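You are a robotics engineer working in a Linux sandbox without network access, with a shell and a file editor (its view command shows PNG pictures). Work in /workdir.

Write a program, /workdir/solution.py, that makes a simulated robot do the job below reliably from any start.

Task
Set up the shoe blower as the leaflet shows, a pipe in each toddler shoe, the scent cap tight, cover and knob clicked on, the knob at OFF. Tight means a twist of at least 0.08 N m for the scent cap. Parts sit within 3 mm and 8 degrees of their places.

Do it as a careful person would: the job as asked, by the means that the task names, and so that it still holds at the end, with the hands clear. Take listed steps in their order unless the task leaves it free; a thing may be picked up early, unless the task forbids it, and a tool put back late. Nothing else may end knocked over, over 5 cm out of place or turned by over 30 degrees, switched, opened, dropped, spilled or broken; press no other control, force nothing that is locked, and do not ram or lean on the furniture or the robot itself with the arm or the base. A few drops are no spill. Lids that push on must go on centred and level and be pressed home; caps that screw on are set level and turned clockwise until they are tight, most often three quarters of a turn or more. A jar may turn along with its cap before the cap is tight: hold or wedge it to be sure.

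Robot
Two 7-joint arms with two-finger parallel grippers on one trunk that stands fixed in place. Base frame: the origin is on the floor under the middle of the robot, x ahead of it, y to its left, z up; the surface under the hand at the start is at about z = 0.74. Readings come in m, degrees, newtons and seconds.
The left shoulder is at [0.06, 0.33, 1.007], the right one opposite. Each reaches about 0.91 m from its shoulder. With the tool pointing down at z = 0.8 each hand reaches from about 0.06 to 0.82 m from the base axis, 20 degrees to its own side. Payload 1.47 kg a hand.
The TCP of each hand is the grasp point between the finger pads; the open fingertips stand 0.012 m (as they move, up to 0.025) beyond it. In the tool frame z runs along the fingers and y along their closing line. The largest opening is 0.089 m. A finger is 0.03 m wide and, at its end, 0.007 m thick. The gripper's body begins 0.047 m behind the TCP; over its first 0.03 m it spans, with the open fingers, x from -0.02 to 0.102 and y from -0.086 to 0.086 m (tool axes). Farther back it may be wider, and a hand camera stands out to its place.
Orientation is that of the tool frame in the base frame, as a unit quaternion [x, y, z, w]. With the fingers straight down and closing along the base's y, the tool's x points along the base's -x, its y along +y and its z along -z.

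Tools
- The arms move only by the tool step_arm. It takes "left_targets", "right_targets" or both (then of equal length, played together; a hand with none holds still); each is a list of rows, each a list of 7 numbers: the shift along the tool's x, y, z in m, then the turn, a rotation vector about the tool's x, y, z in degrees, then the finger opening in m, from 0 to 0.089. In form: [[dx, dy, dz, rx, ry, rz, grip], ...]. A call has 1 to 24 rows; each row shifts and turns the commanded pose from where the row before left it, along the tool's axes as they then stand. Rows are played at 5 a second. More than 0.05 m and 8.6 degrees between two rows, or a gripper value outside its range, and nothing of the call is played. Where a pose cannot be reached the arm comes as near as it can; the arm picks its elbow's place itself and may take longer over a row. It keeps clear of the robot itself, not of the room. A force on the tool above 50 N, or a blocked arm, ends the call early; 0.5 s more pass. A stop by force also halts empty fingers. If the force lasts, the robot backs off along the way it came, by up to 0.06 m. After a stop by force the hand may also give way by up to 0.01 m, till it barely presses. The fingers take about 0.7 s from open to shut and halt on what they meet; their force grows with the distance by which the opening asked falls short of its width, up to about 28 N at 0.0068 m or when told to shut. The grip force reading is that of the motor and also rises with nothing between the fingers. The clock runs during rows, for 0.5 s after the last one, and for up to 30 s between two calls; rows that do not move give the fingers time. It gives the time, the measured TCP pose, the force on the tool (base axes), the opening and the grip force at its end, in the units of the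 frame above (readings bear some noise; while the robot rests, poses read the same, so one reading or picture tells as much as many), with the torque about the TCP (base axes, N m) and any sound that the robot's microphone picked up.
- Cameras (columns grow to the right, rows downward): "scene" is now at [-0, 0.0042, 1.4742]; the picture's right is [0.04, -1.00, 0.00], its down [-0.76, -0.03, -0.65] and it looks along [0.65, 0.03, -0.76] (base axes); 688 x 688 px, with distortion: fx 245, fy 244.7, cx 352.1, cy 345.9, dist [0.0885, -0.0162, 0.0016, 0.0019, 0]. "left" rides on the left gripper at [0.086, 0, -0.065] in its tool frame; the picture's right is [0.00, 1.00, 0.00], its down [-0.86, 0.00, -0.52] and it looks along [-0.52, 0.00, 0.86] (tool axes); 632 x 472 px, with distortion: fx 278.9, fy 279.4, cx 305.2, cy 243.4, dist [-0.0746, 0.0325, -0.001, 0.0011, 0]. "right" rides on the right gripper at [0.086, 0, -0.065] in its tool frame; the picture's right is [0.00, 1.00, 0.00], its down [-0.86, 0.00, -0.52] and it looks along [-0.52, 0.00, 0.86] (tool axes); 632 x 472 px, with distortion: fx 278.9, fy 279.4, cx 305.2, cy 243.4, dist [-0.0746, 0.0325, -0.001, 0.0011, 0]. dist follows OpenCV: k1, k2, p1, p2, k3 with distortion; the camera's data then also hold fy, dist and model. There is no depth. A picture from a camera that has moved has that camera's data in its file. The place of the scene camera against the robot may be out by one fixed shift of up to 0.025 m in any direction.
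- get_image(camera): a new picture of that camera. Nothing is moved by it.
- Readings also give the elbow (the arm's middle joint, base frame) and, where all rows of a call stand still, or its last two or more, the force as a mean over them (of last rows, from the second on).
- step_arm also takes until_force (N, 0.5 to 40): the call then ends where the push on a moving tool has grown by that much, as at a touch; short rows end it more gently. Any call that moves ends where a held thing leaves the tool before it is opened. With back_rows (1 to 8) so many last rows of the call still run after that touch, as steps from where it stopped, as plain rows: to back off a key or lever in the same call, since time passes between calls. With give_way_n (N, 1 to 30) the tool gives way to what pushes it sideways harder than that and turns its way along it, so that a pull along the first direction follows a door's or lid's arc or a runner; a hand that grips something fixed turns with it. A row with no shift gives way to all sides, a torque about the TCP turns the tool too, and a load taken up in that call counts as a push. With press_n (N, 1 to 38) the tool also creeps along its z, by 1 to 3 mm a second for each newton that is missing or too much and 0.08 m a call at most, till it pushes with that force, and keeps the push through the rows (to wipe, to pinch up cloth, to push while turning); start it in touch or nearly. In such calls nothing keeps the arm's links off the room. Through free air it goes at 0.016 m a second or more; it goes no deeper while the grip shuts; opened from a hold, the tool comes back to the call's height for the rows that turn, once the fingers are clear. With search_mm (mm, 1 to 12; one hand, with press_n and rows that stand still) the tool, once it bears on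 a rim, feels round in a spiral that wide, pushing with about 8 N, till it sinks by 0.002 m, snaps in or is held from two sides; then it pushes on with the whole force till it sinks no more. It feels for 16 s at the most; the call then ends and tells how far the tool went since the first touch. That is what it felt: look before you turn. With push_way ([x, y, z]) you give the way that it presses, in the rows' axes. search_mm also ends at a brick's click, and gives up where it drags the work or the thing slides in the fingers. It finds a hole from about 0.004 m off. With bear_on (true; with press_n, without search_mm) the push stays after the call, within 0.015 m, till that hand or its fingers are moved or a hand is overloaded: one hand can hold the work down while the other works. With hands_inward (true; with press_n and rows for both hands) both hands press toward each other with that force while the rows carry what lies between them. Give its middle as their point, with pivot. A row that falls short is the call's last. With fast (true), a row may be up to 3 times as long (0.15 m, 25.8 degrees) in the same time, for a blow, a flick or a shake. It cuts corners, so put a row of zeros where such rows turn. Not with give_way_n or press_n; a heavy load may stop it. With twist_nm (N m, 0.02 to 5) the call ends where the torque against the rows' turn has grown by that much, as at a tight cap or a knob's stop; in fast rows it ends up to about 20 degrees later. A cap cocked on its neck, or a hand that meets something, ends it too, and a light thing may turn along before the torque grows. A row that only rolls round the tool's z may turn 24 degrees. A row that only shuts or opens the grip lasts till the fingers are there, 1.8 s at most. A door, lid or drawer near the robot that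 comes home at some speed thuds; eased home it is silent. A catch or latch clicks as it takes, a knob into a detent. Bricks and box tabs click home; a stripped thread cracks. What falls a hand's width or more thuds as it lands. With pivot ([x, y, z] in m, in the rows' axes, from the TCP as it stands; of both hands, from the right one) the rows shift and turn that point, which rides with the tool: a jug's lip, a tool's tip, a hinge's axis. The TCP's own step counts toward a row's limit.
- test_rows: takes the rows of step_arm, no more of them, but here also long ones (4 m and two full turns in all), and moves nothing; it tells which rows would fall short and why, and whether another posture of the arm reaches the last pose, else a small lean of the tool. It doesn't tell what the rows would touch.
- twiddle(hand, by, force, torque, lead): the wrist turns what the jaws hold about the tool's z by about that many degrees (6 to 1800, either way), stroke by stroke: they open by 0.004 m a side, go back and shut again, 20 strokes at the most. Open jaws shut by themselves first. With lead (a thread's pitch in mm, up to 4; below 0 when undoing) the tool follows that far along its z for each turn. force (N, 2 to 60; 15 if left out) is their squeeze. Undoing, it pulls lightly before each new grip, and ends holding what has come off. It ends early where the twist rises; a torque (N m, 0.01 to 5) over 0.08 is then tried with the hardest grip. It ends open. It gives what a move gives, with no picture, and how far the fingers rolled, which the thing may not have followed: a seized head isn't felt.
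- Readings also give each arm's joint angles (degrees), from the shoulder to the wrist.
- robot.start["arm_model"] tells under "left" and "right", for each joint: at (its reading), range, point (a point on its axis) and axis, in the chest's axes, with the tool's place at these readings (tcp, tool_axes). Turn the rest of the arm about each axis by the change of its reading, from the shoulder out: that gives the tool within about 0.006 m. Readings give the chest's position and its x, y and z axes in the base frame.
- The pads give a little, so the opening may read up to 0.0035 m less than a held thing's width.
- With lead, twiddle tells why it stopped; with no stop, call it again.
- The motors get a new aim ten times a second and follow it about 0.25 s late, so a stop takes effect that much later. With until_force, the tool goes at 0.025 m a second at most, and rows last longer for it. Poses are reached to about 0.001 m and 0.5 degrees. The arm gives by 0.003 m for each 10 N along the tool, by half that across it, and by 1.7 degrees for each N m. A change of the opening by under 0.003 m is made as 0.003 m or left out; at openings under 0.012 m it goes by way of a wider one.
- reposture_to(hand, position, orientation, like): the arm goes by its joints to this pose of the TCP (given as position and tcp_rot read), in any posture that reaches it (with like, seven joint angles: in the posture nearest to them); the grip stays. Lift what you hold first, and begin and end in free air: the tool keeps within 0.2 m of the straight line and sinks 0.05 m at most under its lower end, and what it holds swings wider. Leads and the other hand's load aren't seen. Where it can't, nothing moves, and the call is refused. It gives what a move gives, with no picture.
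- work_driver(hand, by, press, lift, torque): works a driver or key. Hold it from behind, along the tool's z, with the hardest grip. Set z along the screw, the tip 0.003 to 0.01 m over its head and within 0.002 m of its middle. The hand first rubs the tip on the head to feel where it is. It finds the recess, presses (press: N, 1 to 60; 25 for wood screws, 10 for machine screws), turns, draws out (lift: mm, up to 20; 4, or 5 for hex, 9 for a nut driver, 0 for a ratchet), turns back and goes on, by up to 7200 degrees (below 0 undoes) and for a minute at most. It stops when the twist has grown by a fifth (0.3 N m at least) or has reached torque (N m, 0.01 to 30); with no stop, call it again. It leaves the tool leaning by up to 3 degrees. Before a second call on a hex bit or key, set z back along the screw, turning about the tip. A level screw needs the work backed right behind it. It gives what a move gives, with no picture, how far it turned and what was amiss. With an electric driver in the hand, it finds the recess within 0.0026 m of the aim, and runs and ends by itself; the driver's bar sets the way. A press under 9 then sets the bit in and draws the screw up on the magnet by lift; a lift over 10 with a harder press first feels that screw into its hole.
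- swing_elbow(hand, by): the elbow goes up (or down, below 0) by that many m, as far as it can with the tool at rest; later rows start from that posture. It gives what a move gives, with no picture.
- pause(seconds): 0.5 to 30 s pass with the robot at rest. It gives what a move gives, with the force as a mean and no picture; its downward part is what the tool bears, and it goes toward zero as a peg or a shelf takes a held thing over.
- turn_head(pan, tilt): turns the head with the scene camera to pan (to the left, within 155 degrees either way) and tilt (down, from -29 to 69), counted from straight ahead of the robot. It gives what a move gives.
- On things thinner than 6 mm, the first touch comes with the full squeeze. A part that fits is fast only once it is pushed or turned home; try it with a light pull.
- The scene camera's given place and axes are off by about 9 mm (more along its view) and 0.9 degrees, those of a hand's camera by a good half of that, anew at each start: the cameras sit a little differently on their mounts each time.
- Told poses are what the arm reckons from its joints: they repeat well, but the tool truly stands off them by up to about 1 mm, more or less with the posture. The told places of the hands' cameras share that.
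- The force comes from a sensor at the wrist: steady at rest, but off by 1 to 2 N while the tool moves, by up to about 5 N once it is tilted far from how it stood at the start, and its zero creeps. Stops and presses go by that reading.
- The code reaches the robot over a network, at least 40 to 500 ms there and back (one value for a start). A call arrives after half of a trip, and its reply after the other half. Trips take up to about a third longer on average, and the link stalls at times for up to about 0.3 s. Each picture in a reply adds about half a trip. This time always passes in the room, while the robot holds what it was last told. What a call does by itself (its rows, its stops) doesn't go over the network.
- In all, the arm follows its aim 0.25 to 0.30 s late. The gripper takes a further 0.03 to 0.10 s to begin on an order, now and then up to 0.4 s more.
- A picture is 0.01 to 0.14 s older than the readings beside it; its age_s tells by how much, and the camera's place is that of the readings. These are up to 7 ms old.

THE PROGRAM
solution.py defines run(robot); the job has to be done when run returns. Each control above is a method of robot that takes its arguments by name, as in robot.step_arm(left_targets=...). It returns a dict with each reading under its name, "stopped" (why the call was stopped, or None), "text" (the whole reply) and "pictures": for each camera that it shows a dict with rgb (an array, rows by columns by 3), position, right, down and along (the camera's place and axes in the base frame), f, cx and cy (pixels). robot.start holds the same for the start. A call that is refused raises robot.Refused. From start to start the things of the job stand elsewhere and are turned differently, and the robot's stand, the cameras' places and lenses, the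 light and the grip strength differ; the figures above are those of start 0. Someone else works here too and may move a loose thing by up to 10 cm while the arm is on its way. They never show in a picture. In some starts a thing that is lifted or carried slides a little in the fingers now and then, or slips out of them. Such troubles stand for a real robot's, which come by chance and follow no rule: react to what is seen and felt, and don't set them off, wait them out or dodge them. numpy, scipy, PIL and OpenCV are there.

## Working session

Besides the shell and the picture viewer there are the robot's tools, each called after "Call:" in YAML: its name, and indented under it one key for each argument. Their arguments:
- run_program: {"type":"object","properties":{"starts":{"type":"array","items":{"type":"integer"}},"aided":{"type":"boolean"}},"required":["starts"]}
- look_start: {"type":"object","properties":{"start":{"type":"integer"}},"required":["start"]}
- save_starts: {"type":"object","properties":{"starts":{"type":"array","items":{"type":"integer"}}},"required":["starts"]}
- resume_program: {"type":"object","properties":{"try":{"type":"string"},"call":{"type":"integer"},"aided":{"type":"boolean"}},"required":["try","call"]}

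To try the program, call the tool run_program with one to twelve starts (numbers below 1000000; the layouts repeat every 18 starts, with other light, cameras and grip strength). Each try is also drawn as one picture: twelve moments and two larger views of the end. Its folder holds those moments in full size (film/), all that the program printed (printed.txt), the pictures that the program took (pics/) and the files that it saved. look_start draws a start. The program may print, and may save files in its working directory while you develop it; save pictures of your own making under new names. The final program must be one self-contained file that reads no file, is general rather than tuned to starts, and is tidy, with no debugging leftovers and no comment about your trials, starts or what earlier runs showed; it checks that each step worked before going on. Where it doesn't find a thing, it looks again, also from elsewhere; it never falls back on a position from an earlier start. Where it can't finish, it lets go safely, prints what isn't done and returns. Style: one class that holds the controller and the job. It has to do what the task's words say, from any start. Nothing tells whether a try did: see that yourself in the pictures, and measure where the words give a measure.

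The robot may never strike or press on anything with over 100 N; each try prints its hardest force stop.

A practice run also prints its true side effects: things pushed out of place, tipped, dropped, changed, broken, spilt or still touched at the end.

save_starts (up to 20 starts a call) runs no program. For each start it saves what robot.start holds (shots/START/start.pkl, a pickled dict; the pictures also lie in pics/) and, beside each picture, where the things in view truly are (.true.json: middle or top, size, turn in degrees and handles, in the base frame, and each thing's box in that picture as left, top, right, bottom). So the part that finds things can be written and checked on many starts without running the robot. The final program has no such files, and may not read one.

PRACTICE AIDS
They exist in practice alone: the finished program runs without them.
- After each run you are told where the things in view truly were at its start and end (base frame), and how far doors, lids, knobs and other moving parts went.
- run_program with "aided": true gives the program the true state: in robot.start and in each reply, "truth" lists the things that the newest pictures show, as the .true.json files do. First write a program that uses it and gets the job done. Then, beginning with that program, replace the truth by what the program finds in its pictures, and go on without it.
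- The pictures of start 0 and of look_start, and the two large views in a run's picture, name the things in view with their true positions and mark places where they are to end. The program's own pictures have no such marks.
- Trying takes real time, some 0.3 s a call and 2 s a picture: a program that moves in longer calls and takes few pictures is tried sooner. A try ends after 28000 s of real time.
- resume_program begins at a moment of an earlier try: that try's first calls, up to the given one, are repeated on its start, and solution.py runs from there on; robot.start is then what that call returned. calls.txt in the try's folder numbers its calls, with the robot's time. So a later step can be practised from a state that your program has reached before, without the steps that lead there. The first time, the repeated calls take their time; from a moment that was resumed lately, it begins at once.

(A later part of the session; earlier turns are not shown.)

View /workdir/start0/pics/000_left.png

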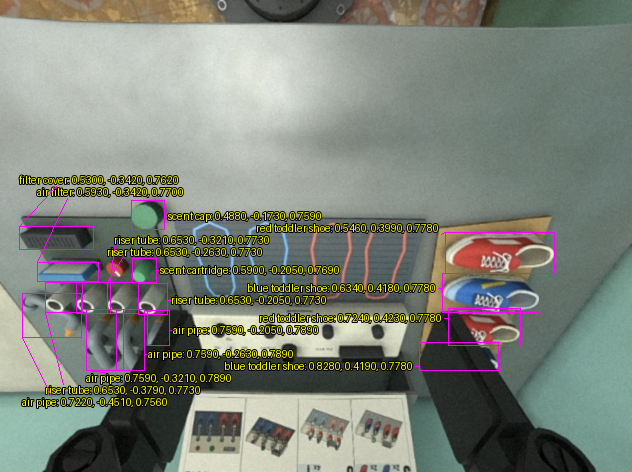

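```bash
cd /workdir && cmp solution.py dev/final1.py && echo same && ls
```

```text
same
dev
dev_bak4
dev_bak5
dev_bak6
dev_bak7
dev_bak8
pics
runs
shots
solution.py
start0
v
```

```bash
cd /workdir && cat dev/last.py && python3 dev/last.py 024 -1 -3; ls tries 2>/dev/null | tail -20
```

```text
import sys,glob
from PIL import Image, ImageDraw
ds=sorted(glob.glob('/workdir/runs/%s_*'%sys.argv[1])); k=[int(a) for a in sys.argv[2:]] or [-1]; W,H=632*2//3,472*2//3
ims=[(d,sorted(glob.glob(d+'/pics/*.png'),key=lambda f:int(f.split('/')[-1].split('_')[0]))[i]) for d in ds for i in k]; cols=3 if len(k)==1 else 4
out=Image.new('RGB',(W*cols,H*-(-len(ims)//cols)))
for n,(d,f) in enumerate(ims):
    im=Image.open(f).convert('RGB').rotate(180).resize((W,H),Image.LANCZOS); ImageDraw.Draw(im).text((3,3),d.split('_')[-1]+' '+f.split('/')[-1],fill=(255,255,0)); out.paste(im,(n%cols*W,n//cols*H))
out.save('/workdir/v/a.png')
```

View /workdir/v/a.png

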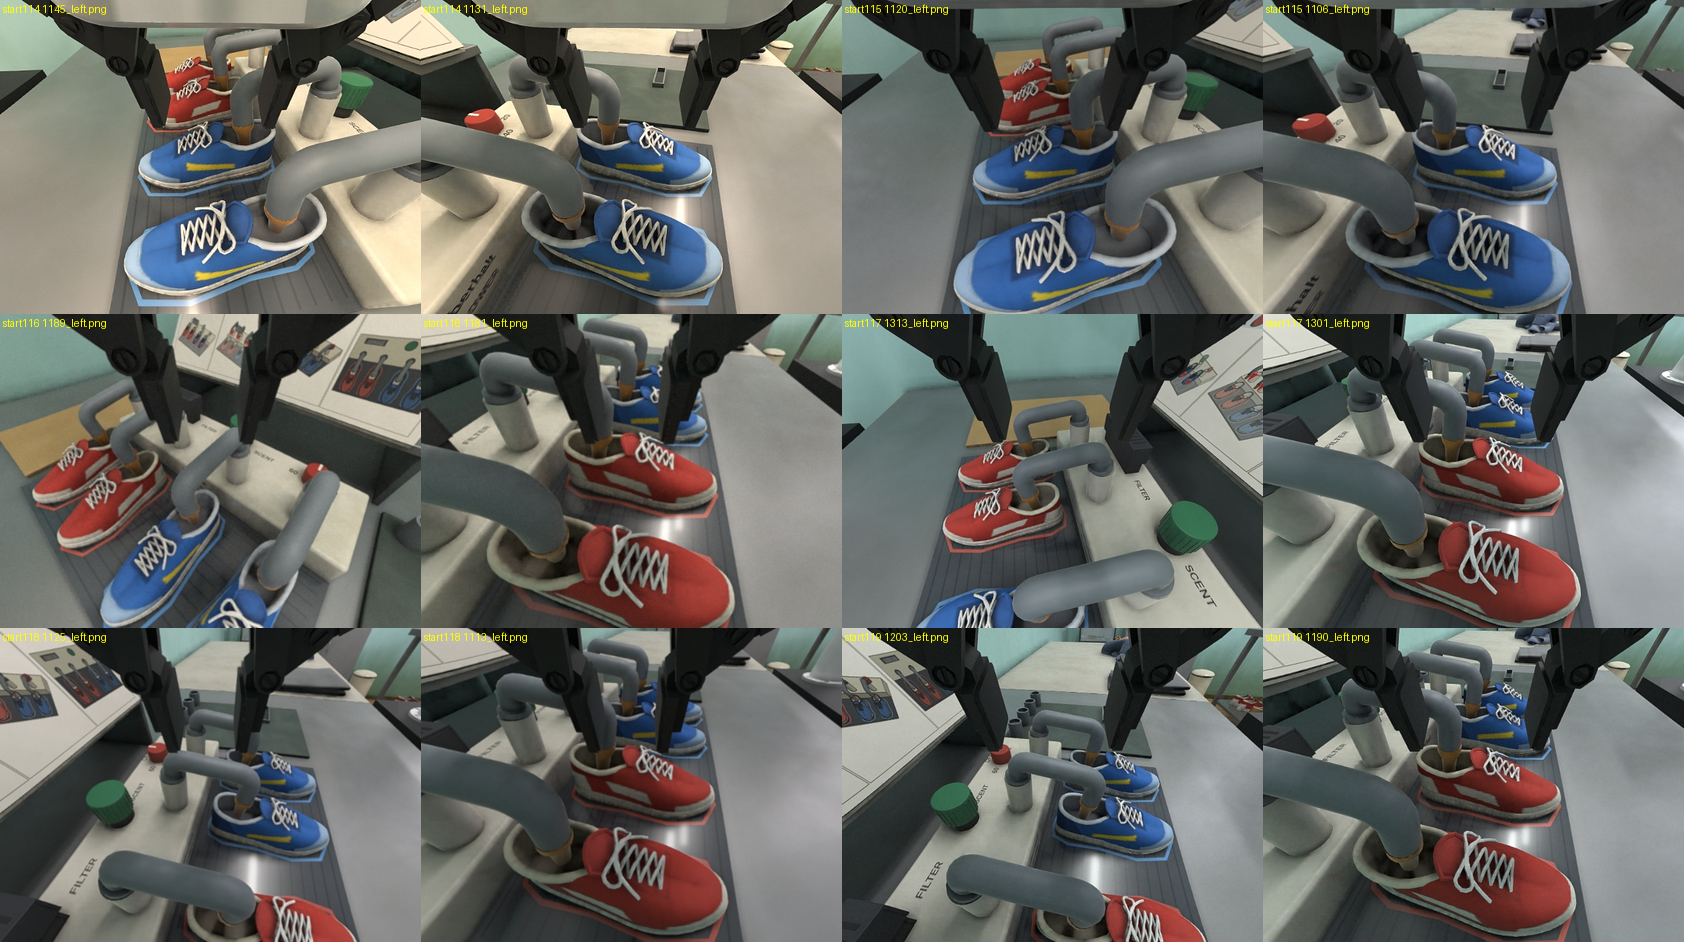

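```bash
cd /workdir && cat dev/e8.py; echo ------; cat dev/x.py; ls runs; ls runs/024_start114 runs/011*
```

```text
def run(robot):
    sys.stdout = open('log.txt', 'w', buffering=1)
    x = X(robot); x.truth = robot.start['truth']; h = 'right'
    f = x.t('air filter')['centre']; O = np.array([f[0] + 0.119, f[1] + 0.410, 0.74])
    x.jump('left', hand_at([0.40, 0.42, 1.02], -45))
    def ramp(h, ns=(3, 6, 10, 15, 20, 25, 30, 35)):
        for n in ns: x.press(h, n, 6, give_way_n=1)
    def leave(h, w):
        x.press(h, 1, 6, give_way_n=1); x.still(h, 2, g=w); x.up(h, 0.06)
    if O[1] > 0.15:   # knob, riser, pipe
        k = O + [-0.119, -0.330, 0.008]
        x.pick(h, hold_at(k + [0, 0, 0.009], 12, 25, 0.031), 0.044, 0.09); x.shot(h)
        T = hold_at(O + [0.062, -0.140, 0.057 + 0.009], 12, 25, 0.031)
        x.jump(h, shift(0, 0, 0.04) @ T); x.go(h, shift(0, 0, 0.003) @ T); x.shot(h)
        ramp(h); x.shot(h); leave(h, 0.05); x.shot(h)
        c = np.array(x.t('riser', O + [-0.059, -0.273, 0])['centre'])
        x.pick(h, hold_at(c + [0, 0, 0.003], 10, 15, 0.030), 0.046, 0.10)
        T = hold_at(O + [0, -0.150, 0.065 + 0.028], 20, 15, 0.030)
        x.jump(h, shift(0, 0, 0.04) @ T); x.go(h, shift(0, 0, 0.003) @ T); x.shot(h)
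        ramp(h); leave(h, 0.05); x.tell(h, 'riser')
        p = O + [0.082, -0.273, 0.0795]
        x.pick(h, hold_at(p + [-0.010, 0, -0.010], 0, 15, 0.020), 0.04, 0.08); x.tell(h, 'pipe')
        T = hold_at(O + [-0.016, -0.150, 0.095 + 0.047 - 0.010], 0, 15, 0.020)
        x.jump(h, shift(0, 0, 0.04) @ T); x.go(h, shift(0, 0, 0.004) @ T); x.tell(h, 'pipe')
        ramp(h); x.tell(h, 'pipe', 'riser'); leave(h, 0.05); x.tell(h, 'pipe', 'riser')
    elif O[1] < 0.1:   # cartridge, cap
        c = np.array(x.t('cartridge')['centre'])
        x.pick(h, hold_at(c + [0, 0, 0.021 - 0.014], 20, 25, 0.024), 0.05, 0.09)
        T = hold_at(O + [0.062, -0.020, 0.071 + 0.028], 25, 25, 0.024)
        x.jump(h, shift(0, 0, 0.03) @ T); x.go(h, shift(0, 0, 0.002) @ T)
        ramp(h); leave(h, 0.05); x.tell(h, 'cartr')
        c = np.array(x.t('scent cap')['centre'])
        x.pick(h, hold_at(c + [0, 0, -0.004], 20, 25, 0.04), 0.07, 0.09)
        T = hold_at(O + [0.062, -0.020, 0.071 + 0.011], 25, 25, 0.04)
        x.jump(h, shift(0, 0, 0.05) @ T); x.go(h, shift(0, 0, 0.003) @ T)
        ramp(h, (3, 6, 10)); x.tell(h, 'cap'); x.press(h, 4, 6, give_way_n=1)
        for i in range(14):
            T = x.pose(h); down = T[:3, :3].T @ -UP; piv = apply(inverse(T), np.array([[O[0] + 0.062, O[1] - 0.020, 0.82]]))[0]
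            x.last = robot.step_arm(right_targets=[[0, 0, 0, *map(float, down * 5), 0.0]] * 8, pivot=[*map(float, piv)], press_n=4, push_way=[*map(float, down)], twist_nm=0.35)
            print('turned', wrap(yaw_of(x.pose(h)) - yaw_of(T))); x.brief(h); st = x.last['stopped']
            if i % 3 == 0 or st: x.tell(h, 'cap')
            x.still(h, 2, g=0.055); x.up(h, 0.005)
            c = np.array([O[0] + 0.062, O[1] - 0.020, 0]); S = x.pose(h)
            T = hold_at(c + [0, 0, T[2, 3] - 0.022], 25, 25, 0.04)
            x.go(h, blend(S, T, 0.5)); x.go(h, T); x.go(h, T); x.still(h, 2, g=0.0)
        x.still(h, 2, g=0.06); x.up(h, 0.06); x.tell(h, 'cap', 'cartr')
    else:   # filter, cover
        for name, dz, w, top in (('air filter', 0.008, 0.014, 0.071 + 0.0305), ('filter cover', 0.0, 0.028, 0.105)):
            c = np.array(x.t(name)['centre']); h = 'right'
            x.pick(h, hold_at(c + [0, 0, dz], 90, 0, w), w + 0.02, 0.10)
            c = np.array([0.55, 0.03, c[2] - 0.002]); T = hold_at(c + [0, 0, dz], 90, 0, w)
            x.jump(h, shift(0, 0, 0.06) @ T); x.go(h, shift(0, 0, 0.003) @ T); x.go(h, shift(0, 0, -0.003) @ T, until_force=2, step=0.002); x.still(h, 2, g=0.05); x.up(h, 0.07)
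            x.jump(h, hand_at([0.45, -0.35, 1.0], 45)); h = 'left'
            x.pick(h, hold_at(c + [0, 0, dz], -90, 0, w), w + 0.02, 0.10); x.shot(h)
            T = shift(O + [0.062, 0.125, top]) @ hold_at([0, 0, 0], -90, 0, w)
            if not x.jump(h, shift(0, 0, 0.04) @ T): return
            x.go(h, shift(0, 0, 0.004) @ T); x.shot(h)
            ramp(h); x.tell(h, 'filter'); leave(h, w + 0.01); x.tell(h, 'filter')
            x.jump('left', hand_at([0.40, 0.42, 1.02], -45))
------
import os, sys, pickle, time
np.set_printoptions(precision=4, suppress=True, linewidth=170)
CAM = np.array([0.086, 0, -0.0645]); ALONG = np.array([-0.5165, 0, 0.8563])
class X:
    def __init__(s, robot):
        s.r = robot; s.last = robot.start; s.n = 0
        s.grip = {h: min(0.089, s.last[h + '_gripper_width'] + 0.0001) for h in HANDS}
    def pose(s, h):
        return pose_of(s.last[h + '_position'], Rotation.from_quat(s.last[h + '_tcp_rot']).as_matrix())
    def rep(s, h, T, what):
        d = (s.pose(h)[:3, 3] - T[:3, 3]) * 1000
        extra = {k: v for k, v in s.last.items() if not (k.startswith(('left_', 'right_', 'chest', 'head')) or k in ('text', 'pictures', 'truth', 'time_s') or 'allow a turn' in k or 'so far' in k) and v}
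        print(what, h, 't%.1f' % s.last['time_s'], T[:3, 3].round(4), 'err', d.round(1), round(gap(s.pose(h), T)[1], 1), 'F', s.last[h + '_wrist_force'], 'w', s.last[h + '_gripper_width'], 'j', np.round(s.last[h + '_joint angles']).astype(int), extra or '')
    def rows(s, h, T, step=0.045, turn=8.0):
        T0 = s.pose(h); d, a = gap(T0, T); n = max(1, int(np.ceil(max(d / step, a / turn)))); out = []
        for i in range(n):
            D = inverse(blend(T0, T, i / n)) @ blend(T0, T, (i + 1) / n)
            out.append([*map(float, D[:3, 3]), *map(float, Rotation.from_matrix(D[:3, :3]).as_rotvec(degrees=True)), float(s.grip[h])])
        return out
    def go(s, h, T, g=None, step=0.045, turn=8.0, **kw):
        if g is not None: s.grip[h] = g
        rows = s.rows(h, T, step, turn)
        while rows:
            s.last = s.r.step_arm(**{h + '_targets': rows[:24]}, **kw); rows = rows[24:]
            if s.last['stopped']: break
        s.rep(h, T, 'go'); return s.last
    def still(s, h, n=1, g=None, **kw):
        if g is not None: s.grip[h] = g
        T = s.pose(h)
        s.last = s.r.step_arm(**{h + '_targets': [[0, 0, 0, 0, 0, 0, s.grip[h]]] * n}, **kw); s.rep(h, T, 'still'); return s.last
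    def jump(s, h, T):
        q, c = postures(h, T, 2.0); i = np.argmin(c)
        if not np.isfinite(c[i]): print('UNREACHABLE', h, T[:3, 3]); return False
        t = time.time()
        try: s.last = s.r.reposture_to(hand=h, position=[float(v) for v in T[:3, 3]], orientation=[float(v) for v in Rotation.from_matrix(T[:3, :3]).as_quat()], like=[float(v) for v in q[i]])
        except s.r.Refused as e: print('REFUSED', e, q[i].round()); return False
        s.rep(h, T, 'jump %.1fs %s' % (time.time() - t, q[i].round().astype(int))); return True
    def shot(s, cam, name=None):
        s.last = s.r.pause(seconds=0.5)
        r = s.r.get_image(camera=cam)
        pic = dict(r['pictures'][cam]); pic['truth'] = r.get('truth')
        for k in ('left_position', 'left_tcp_rot', 'right_position', 'right_tcp_rot', 'left_gripper_width', 'right_gripper_width'): pic[k] = s.last[k]
        if name is None: name = f'{cam[0].upper()}{s.n:02d}'; s.n += 1
        pickle.dump(pic, open(f'{name}.pkl', 'wb')); cv2.imwrite(f'{name}.png', pic['rgb'][:, :, ::-1]); print('  shot', name)
        return pic
    def look(s, h, target, dist, yaw=0, elev=59):
        T = hand_at([0, 0, 0], yaw, 59 - elev); T[:3, 3] = np.array(target) - T[:3, :3] @ (dist * ALONG + CAM)
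        if s.jump(h, T): return s.shot(h)
    def t(s, name, near=None):
        T = [k for k in s.truth if name in k['name']]
        if near is not None: T.sort(key=lambda k: np.linalg.norm(np.array(k['centre'][:2]) - near[:2]))
        return T[0]
    def up(s, h, dz, **kw):
        return s.go(h, shift(0, 0, dz) @ s.pose(h), **kw)
    def pick(s, h, T, w, rise=0.07, g=0.0):
        s.still(h, 1, g=w)
        s.jump(h, shift(0, 0, rise + 0.03) @ T); s.go(h, shift(0, 0, 0.02) @ T); s.go(h, T, until_force=10)
        s.still(h, 1, g=g); s.still(h, 2); s.up(h, rise)
    def probe(s, h, T, n, dz=0.001, limit=25):
        """from commanded pose T step down, logging"""
        d = T[:3, :3].T @ np.array([0, 0, -dz])
        for i in range(n):
            s.last = s.r.step_arm(**{h + '_targets': [[*map(float, d), 0, 0, 0, s.grip[h]]]}); s.brief(h)
            if np.linalg.norm(s.last[h + '_wrist_force']) > limit: break
    def brief(s, h):
        extra = {k: v for k, v in s.last.items() if not (k.startswith(('left_', 'right_', 'chest', 'head')) or k in ('text', 'pictures', 'truth', 'time_s') or 'allow a turn' in k or 'so far' in k) and v}
        print('   ', s.last[h + '_position'], 'F', s.last[h + '_wrist_force'], 'M', s.last[h + '_torque'], 'w', s.last[h + '_gripper_width'], extra or '')
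    def press(s, h, n, rows=3, **kw):
        way = s.pose(h)[:3, :3].T @ -UP
        s.last = s.r.step_arm(**{h + '_targets': [[0, 0, 0, 0, 0, 0, s.grip[h]]] * rows}, press_n=n, push_way=[float(v) for v in way], **kw); print('press', n, kw, s.last['time_s']); s.brief(h)
    def tell(s, cam, *names):
        p = s.shot(cam)
        for k in p['truth'] or []:
            if any(n in k['name'] for n in names): print('   T', k['name'], k['centre'], k['yaw'], k['tilt'], k.get('foot_top_z'))
def tip(w): return (25.3 - 55 + np.sqrt(55 ** 2 - (w * 500 - 8.5) ** 2)) * MM
def hold_at(point, heading, pitch, w):
    """tool pose such that the middle of the finger tips' end is at point"""
    return hand_at(point, heading, pitch) @ shift(0, 0, -tip(w))
002_start1
003_start0
004_start3
005_start0
006_start1
006_start11
006_start2
006_start7
007_start18
007_start21
007_start23
007_start26
007_start27
007_start30
007_start31
007_start32
007_start33
007_start35
008_start16
009_start16
010_start16
011_start16
011_start4
011_start7
012_start16
012_start4
012_start5
013_start0
013_start4
014_start16
014_start4
015_start16
015_start4
016_start0
016_start11
016_start16
016_start3
016_start4
016_start7
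017_start7
018_start0
018_start13
018_start16
018_start2
018_start4
018_start7
019_start36
019_start43
019_start47
019_start49
019_start50
019_start51
020_start55
020_start56
020_start57
020_start63
020_start64
020_start71
021_start76
021_start77
021_start78
021_start80
021_start84
021_start88
022_start104
022_start91
022_start92
022_start93
022_start97
022_start99
023_start108
023_start109
023_start110
023_start111
023_start112
023_start113
024_start114
024_start115
024_start116
024_start117
024_start118
024_start119
runs/011_start16:
R00.pkl
R00.png
R01.pkl
R01.png
R02.pkl
R02.png
R03.pkl
R03.png
R04.pkl
R04.png
R05.pkl
R05.png
R06.pkl
R06.png
R07.pkl
R07.png
R08.pkl
R08.png
calls.txt
film
film.png
log.txt
pics
printed.txt
solution.py

runs/011_start4:
R00.pkl
R00.png
R01.pkl
R01.png
R02.pkl
R02.png
R03.pkl
R03.png
R04.pkl
R04.png
R05.pkl
R05.png
R06.pkl
R06.png
R07.pkl
R07.png
R08.pkl
R08.png
R09.pkl
R09.png
calls.txt
film
film.png
log.txt
pics
printed.txt
solution.py

runs/011_start7:
L00.pkl
L00.png
L01.pkl
L01.png
L02.pkl
L02.png
L03.pkl
L03.png
L04.pkl
L04.png
L05.pkl
L05.png
L06.pkl
L06.png
L07.pkl
L07.png
calls.txt
film
film.png
log.txt
pics
printed.txt
solution.py

runs/024_start114:
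calls.txt
film
film.png
pics
printed.txt
solution.py
```

```bash
cd /workdir && grep -n "riser\|pipe\|press" -A1 runs/011_start16/log.txt | cut -c1-220 | sed -n 1,140p
```

```text
11:press 3 {'give_way_n': 1} 23.1
12-    [0.7148, 0.0431, 0.8576] F [-0.1, -0.1, 0.5] M [0.02, 0.02, 0.01] w 0.024 
13:press 6 {'give_way_n': 1} 24.9
14-    [0.7147, 0.0432, 0.8571] F [-0.3, -0.4, 5.3] M [0.06, 0.01, 0.03] w 0.024 
15:press 10 {'give_way_n': 1} 26.7
16-    [0.7149, 0.0435, 0.8542] F [-2.9, -1.8, 10.0] M [0.03, 0.06, 0.01] w 0.024 
17:press 15 {'give_way_n': 1} 28.8
18-    [0.714, 0.0434, 0.8509] F [-0.5, -1.2, 12.9] M [0.15, -0.12, 0.08] w 0.024 
19:press 20 {'give_way_n': 1} 30.6
20-    [0.7135, 0.0434, 0.8434] F [0.3, 0.4, 14.3] M [0.11, -0.12, 0.02] w 0.024 
21:press 25 {'give_way_n': 1} 32.4
22-    [0.7137, 0.0434, 0.8383] F [-0.1, -1.1, 22.7] M [0.16, -0.09, 0.02] w 0.024 
23:press 30 {'give_way_n': 1} 34.3
24-    [0.7136, 0.0431, 0.8381] F [0.8, -0.2, 28.9] M [0.24, 0.05, 0.04] w 0.024 
25:press 35 {'give_way_n': 1} 36.6
26-    [0.7135, 0.0429, 0.8381] F [-2.7, -1.9, 2.2] M [0.08, 0.09, 0.03] w 0.024 {'stopped': 'stopped in row 6 (right hand): the arm was blocked (hand on something outside); the commanded pose is now the measured one', '
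27:press 1 {'give_way_n': 1} 38.5
28-    [0.7135, 0.0429, 0.8381] F [0.2, -0.5, 0.6] M [0.09, 0.11, 0.03] w 0.024 
--
42:press 3 {'give_way_n': 1} 58.8
43-    [0.7139, 0.0442, 0.8405] F [-0.2, -0.3, 0.5] M [0.03, 0.02, 0.01] w 0.0396 
44:press 6 {'give_way_n': 1} 60.6
45-    [0.7136, 0.0437, 0.8393] F [0.1, -0.1, 5.3] M [0.01, 0.15, 0.01] w 0.0396 
46:press 10 {'give_way_n': 1} 62.5
47-    [0.7136, 0.0437, 0.8393] F [-0.3, -0.8, 9.2] M [-0.04, 0.14, 0.01] w 0.0396 
--
50:press 4 {'give_way_n': 1} 65.6
51-    [0.7136, 0.0436, 0.8394] F [0.3, 0.1, 4.1] M [0.05, -0.02, 0.0] w 0.0396 
```

```bash
cd /workdir && cat dev/e9.py; grep -n "   T " runs/012_start16/log.txt | cut -c1-200 | tail -40
```

```text
def run(robot):
    sys.stdout = open('log.txt', 'w', buffering=1)
    x = X(robot); x.truth = robot.start['truth']; h = 'right'
    f = x.t('air filter')['centre']; O = np.array([f[0] + 0.119, f[1] + 0.410, 0.74])
    x.jump('left', hand_at([0.40, 0.42, 1.02], -45))
    def ramp(h, ns=(3, 6, 10, 15, 20, 25, 30, 35)):
        for n in ns: x.press(h, n, 6, give_way_n=1)
    def leave(h, w):
        x.press(h, 1, 6, give_way_n=1); x.still(h, 2, g=w); x.up(h, 0.06)
    def turn(by, n):
        for i in range(n):
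            T = x.pose(h); down = T[:3, :3].T @ -UP; piv = apply(inverse(T), np.array([[O[0] + 0.062, O[1] - 0.140, 0.80]]))[0]
            x.last = robot.step_arm(right_targets=[[0, 0, 0, *map(float, down * by), 0.0]], pivot=[*map(float, piv)], twist_nm=0.3)
            print('yaw', round(wrap(yaw_of(x.pose(h)) - 180), 1)); x.brief(h)
    if O[1] > 0.1:   # knob
        k = O + [-0.119, -0.330, 0.008]
        first = O[1] > 0.15
        x.pick(h, hold_at(k + [0, 0, 0.009], 25 if first else 45, 20, 0.031), 0.044, 0.09); x.shot(h)
        T = hold_at(O + [0.062, -0.140, 0.057 + 0.009], 25 if first else 20, 20, 0.031)
        x.jump(h, shift(0, 0, 0.04) @ T); x.go(h, shift(0, 0, 0.003) @ T); x.shot(h)
        ramp(h, (3, 6, 10, 15, 20, 25, 30)); x.shot(h); x.press(h, 2, 6, give_way_n=1)
        if first: turn(5, 10); x.tell(h, 'knob'); turn(-5, 5)
        else: turn(-5, 10); x.tell(h, 'knob'); turn(5, 6)
        x.still(h, 2, g=0.05); x.up(h, 0.06); x.tell(h, 'knob'); x.look(h, O + [0.062, -0.140, 0.05], 0.17, 20, 59)
    else:
        c = np.array(x.t('riser', O + [-0.059, -0.273, 0])['centre'])
        x.pick(h, hold_at(c + [0, 0, 0.003], 10, 15, 0.030), 0.046, 0.10)
        T = hold_at(O + [0, -0.150, 0.065 + 0.028], 20, 15, 0.030)
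        x.jump(h, shift(0, 0, 0.04) @ T); x.go(h, shift(0.0025, 0.002, 0.003) @ T)
        x.press(h, 3, 6, give_way_n=1); x.press(h, 10, 6, search_mm=5); print(x.last['text'][:600]); x.press(h, 5, 6, give_way_n=1)
        leave(h, 0.05); x.tell(h, 'riser')
        x.jump(h, hand_at([0.45, -0.35, 1.0], 45)); h = 'left'
        s = x.t('blue', O + [-0.07, 0.35, 0]); S = shift(s['centre']) @ spin(2, s['yaw']) @ shift(0, 0, -0.03)
        g = hold_at([-0.020, 0, 0.016], 180, 0, 0.042)
        x.pick(h, S @ g, 0.07, 0.10); x.tell(h, 'blue')
        T = shift(O + [-0.123, -0.150, 0.006]) @ spin(2, 180) @ g
        x.jump(h, shift(0, 0, 0.05) @ T); x.go(h, shift(0, 0, 0.005) @ T); x.tell(h, 'blue'); x.go(h, shift(0, 0, -0.003) @ T, until_force=2, step=0.002); x.still(h, 2, g=0.07); x.up(h, 0.07); x.tell(h, 'blue')
        x.jump('left', hand_at([0.40, 0.42, 1.02], -45)); h = 'right'
        p = O + [0.082, -0.273, 0.0795]
        x.pick(h, hold_at(p + [-0.020, 0, -0.010], 0, 15, 0.020), 0.04, 0.08); x.tell(h, 'pipe')
        T = hold_at(O + [-0.026, -0.150, 0.095 + 0.047 - 0.010], 0, 15, 0.020)
        x.jump(h, shift(0, 0, 0.04) @ T); x.go(h, shift(0, 0, 0.004) @ T); x.tell(h, 'pipe')
        ramp(h, (3, 6)); x.tell(h, 'pipe', 'riser'); leave(h, 0.05); x.tell(h, 'pipe', 'riser', 'blue')
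        x.look(h, O + [-0.05, -0.150, 0.07], 0.2, 90, 30)
        robot.pause(seconds=20); x.tell(h, 'pipe', 'riser', 'blue')
58:   T blue toddler shoe [0.535, -0.082, 0.784] -180.0 2 [0.752, 0.816]
59:   T blue toddler shoe [0.798, 0.417, 0.778] 77.0 0 [0.748, 0.808]
64:   T blue toddler shoe [0.535, -0.082, 0.776] -180.0 0 [0.746, 0.806]
65:   T blue toddler shoe [0.798, 0.417, 0.778] 77.0 0 [0.748, 0.808]
75:   T air pipe [0.709, -0.205, 0.868] -89.0 2 [0.827, 0.91]
76:   T air pipe [0.709, -0.263, 0.789] -90.0 0 [0.748, 0.829]
77:   T air pipe [0.709, -0.321, 0.789] -90.0 0 [0.748, 0.829]
78:   T air pipe [0.709, -0.379, 0.789] -90.0 0 [0.748, 0.829]
82:   T air pipe [0.621, -0.08, 0.857] -90.0 2 [0.815, 0.898]
83:   T air pipe [0.709, -0.263, 0.789] -90.0 0 [0.748, 0.829]
84:   T air pipe [0.709, -0.321, 0.789] -90.0 0 [0.748, 0.829]
85:   T air pipe [0.709, -0.379, 0.789] -90.0 0 [0.748, 0.829]
91:   T riser tube [0.662, -0.081, 0.81] -82.0 2 [0.785, 0.836]
92:   T air pipe [0.622, -0.08, 0.83] -90.0 2 [0.788, 0.871]
93:   T riser tube [0.603, -0.263, 0.773] -90.0 0 [0.748, 0.798]
94:   T air pipe [0.709, -0.263, 0.789] -90.0 0 [0.748, 0.829]
95:   T riser tube [0.595, -0.326, 0.773] -30.0 0 [0.748, 0.798]
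96:   T air pipe [0.709, -0.321, 0.789] -90.0 0 [0.748, 0.829]
97:   T riser tube [0.603, -0.379, 0.773] -90.0 0 [0.748, 0.798]
98:   T air pipe [0.709, -0.379, 0.789] -90.0 0 [0.748, 0.829]
104:   T riser tube [0.661, -0.082, 0.811] -83.0 4 [0.785, 0.837]
105:   T air pipe [0.619, -0.081, 0.824] -90.0 9 [0.775, 0.874]
106:   T riser tube [0.603, -0.263, 0.773] -90.0 0 [0.748, 0.798]
107:   T air pipe [0.709, -0.263, 0.789] -90.0 0 [0.748, 0.829]
108:   T riser tube [0.595, -0.326, 0.773] -30.0 0 [0.748, 0.798]
109:   T air pipe [0.709, -0.321, 0.789] -90.0 0 [0.748, 0.829]
110:   T riser tube [0.603, -0.379, 0.773] -90.0 0 [0.748, 0.798]
111:   T air pipe [0.709, -0.379, 0.789] -90.0 0 [0.748, 0.829]
112:   T blue toddler shoe [0.535, -0.082, 0.776] -180.0 0 [0.746, 0.806]
113:   T blue toddler shoe [0.798, 0.417, 0.778] 77.0 0 [0.748, 0.808]
117:   T riser tube [0.661, -0.082, 0.811] -83.0 4 [0.785, 0.837]
118:   T air pipe [0.619, -0.081, 0.824] -90.0 9 [0.775, 0.874]
119:   T riser tube [0.603, -0.263, 0.773] -90.0 0 [0.748, 0.798]
120:   T air pipe [0.709, -0.263, 0.789] -90.0 0 [0.748, 0.829]
121:   T riser tube [0.595, -0.326, 0.773] -30.0 0 [0.748, 0.798]
122:   T air pipe [0.709, -0.321, 0.789] -90.0 0 [0.748, 0.829]
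123:   T riser tube [0.603, -0.379, 0.773] -90.0 0 [0.748, 0.798]
124:   T air pipe [0.709, -0.379, 0.789] -90.0 0 [0.748, 0.829]
125:   T blue toddler shoe [0.535, -0.082, 0.776] -180.0 0 [0.746, 0.806]
126:   T blue toddler shoe [0.798, 0.417, 0.778] 77.0 0 [0.748, 0.808]
```

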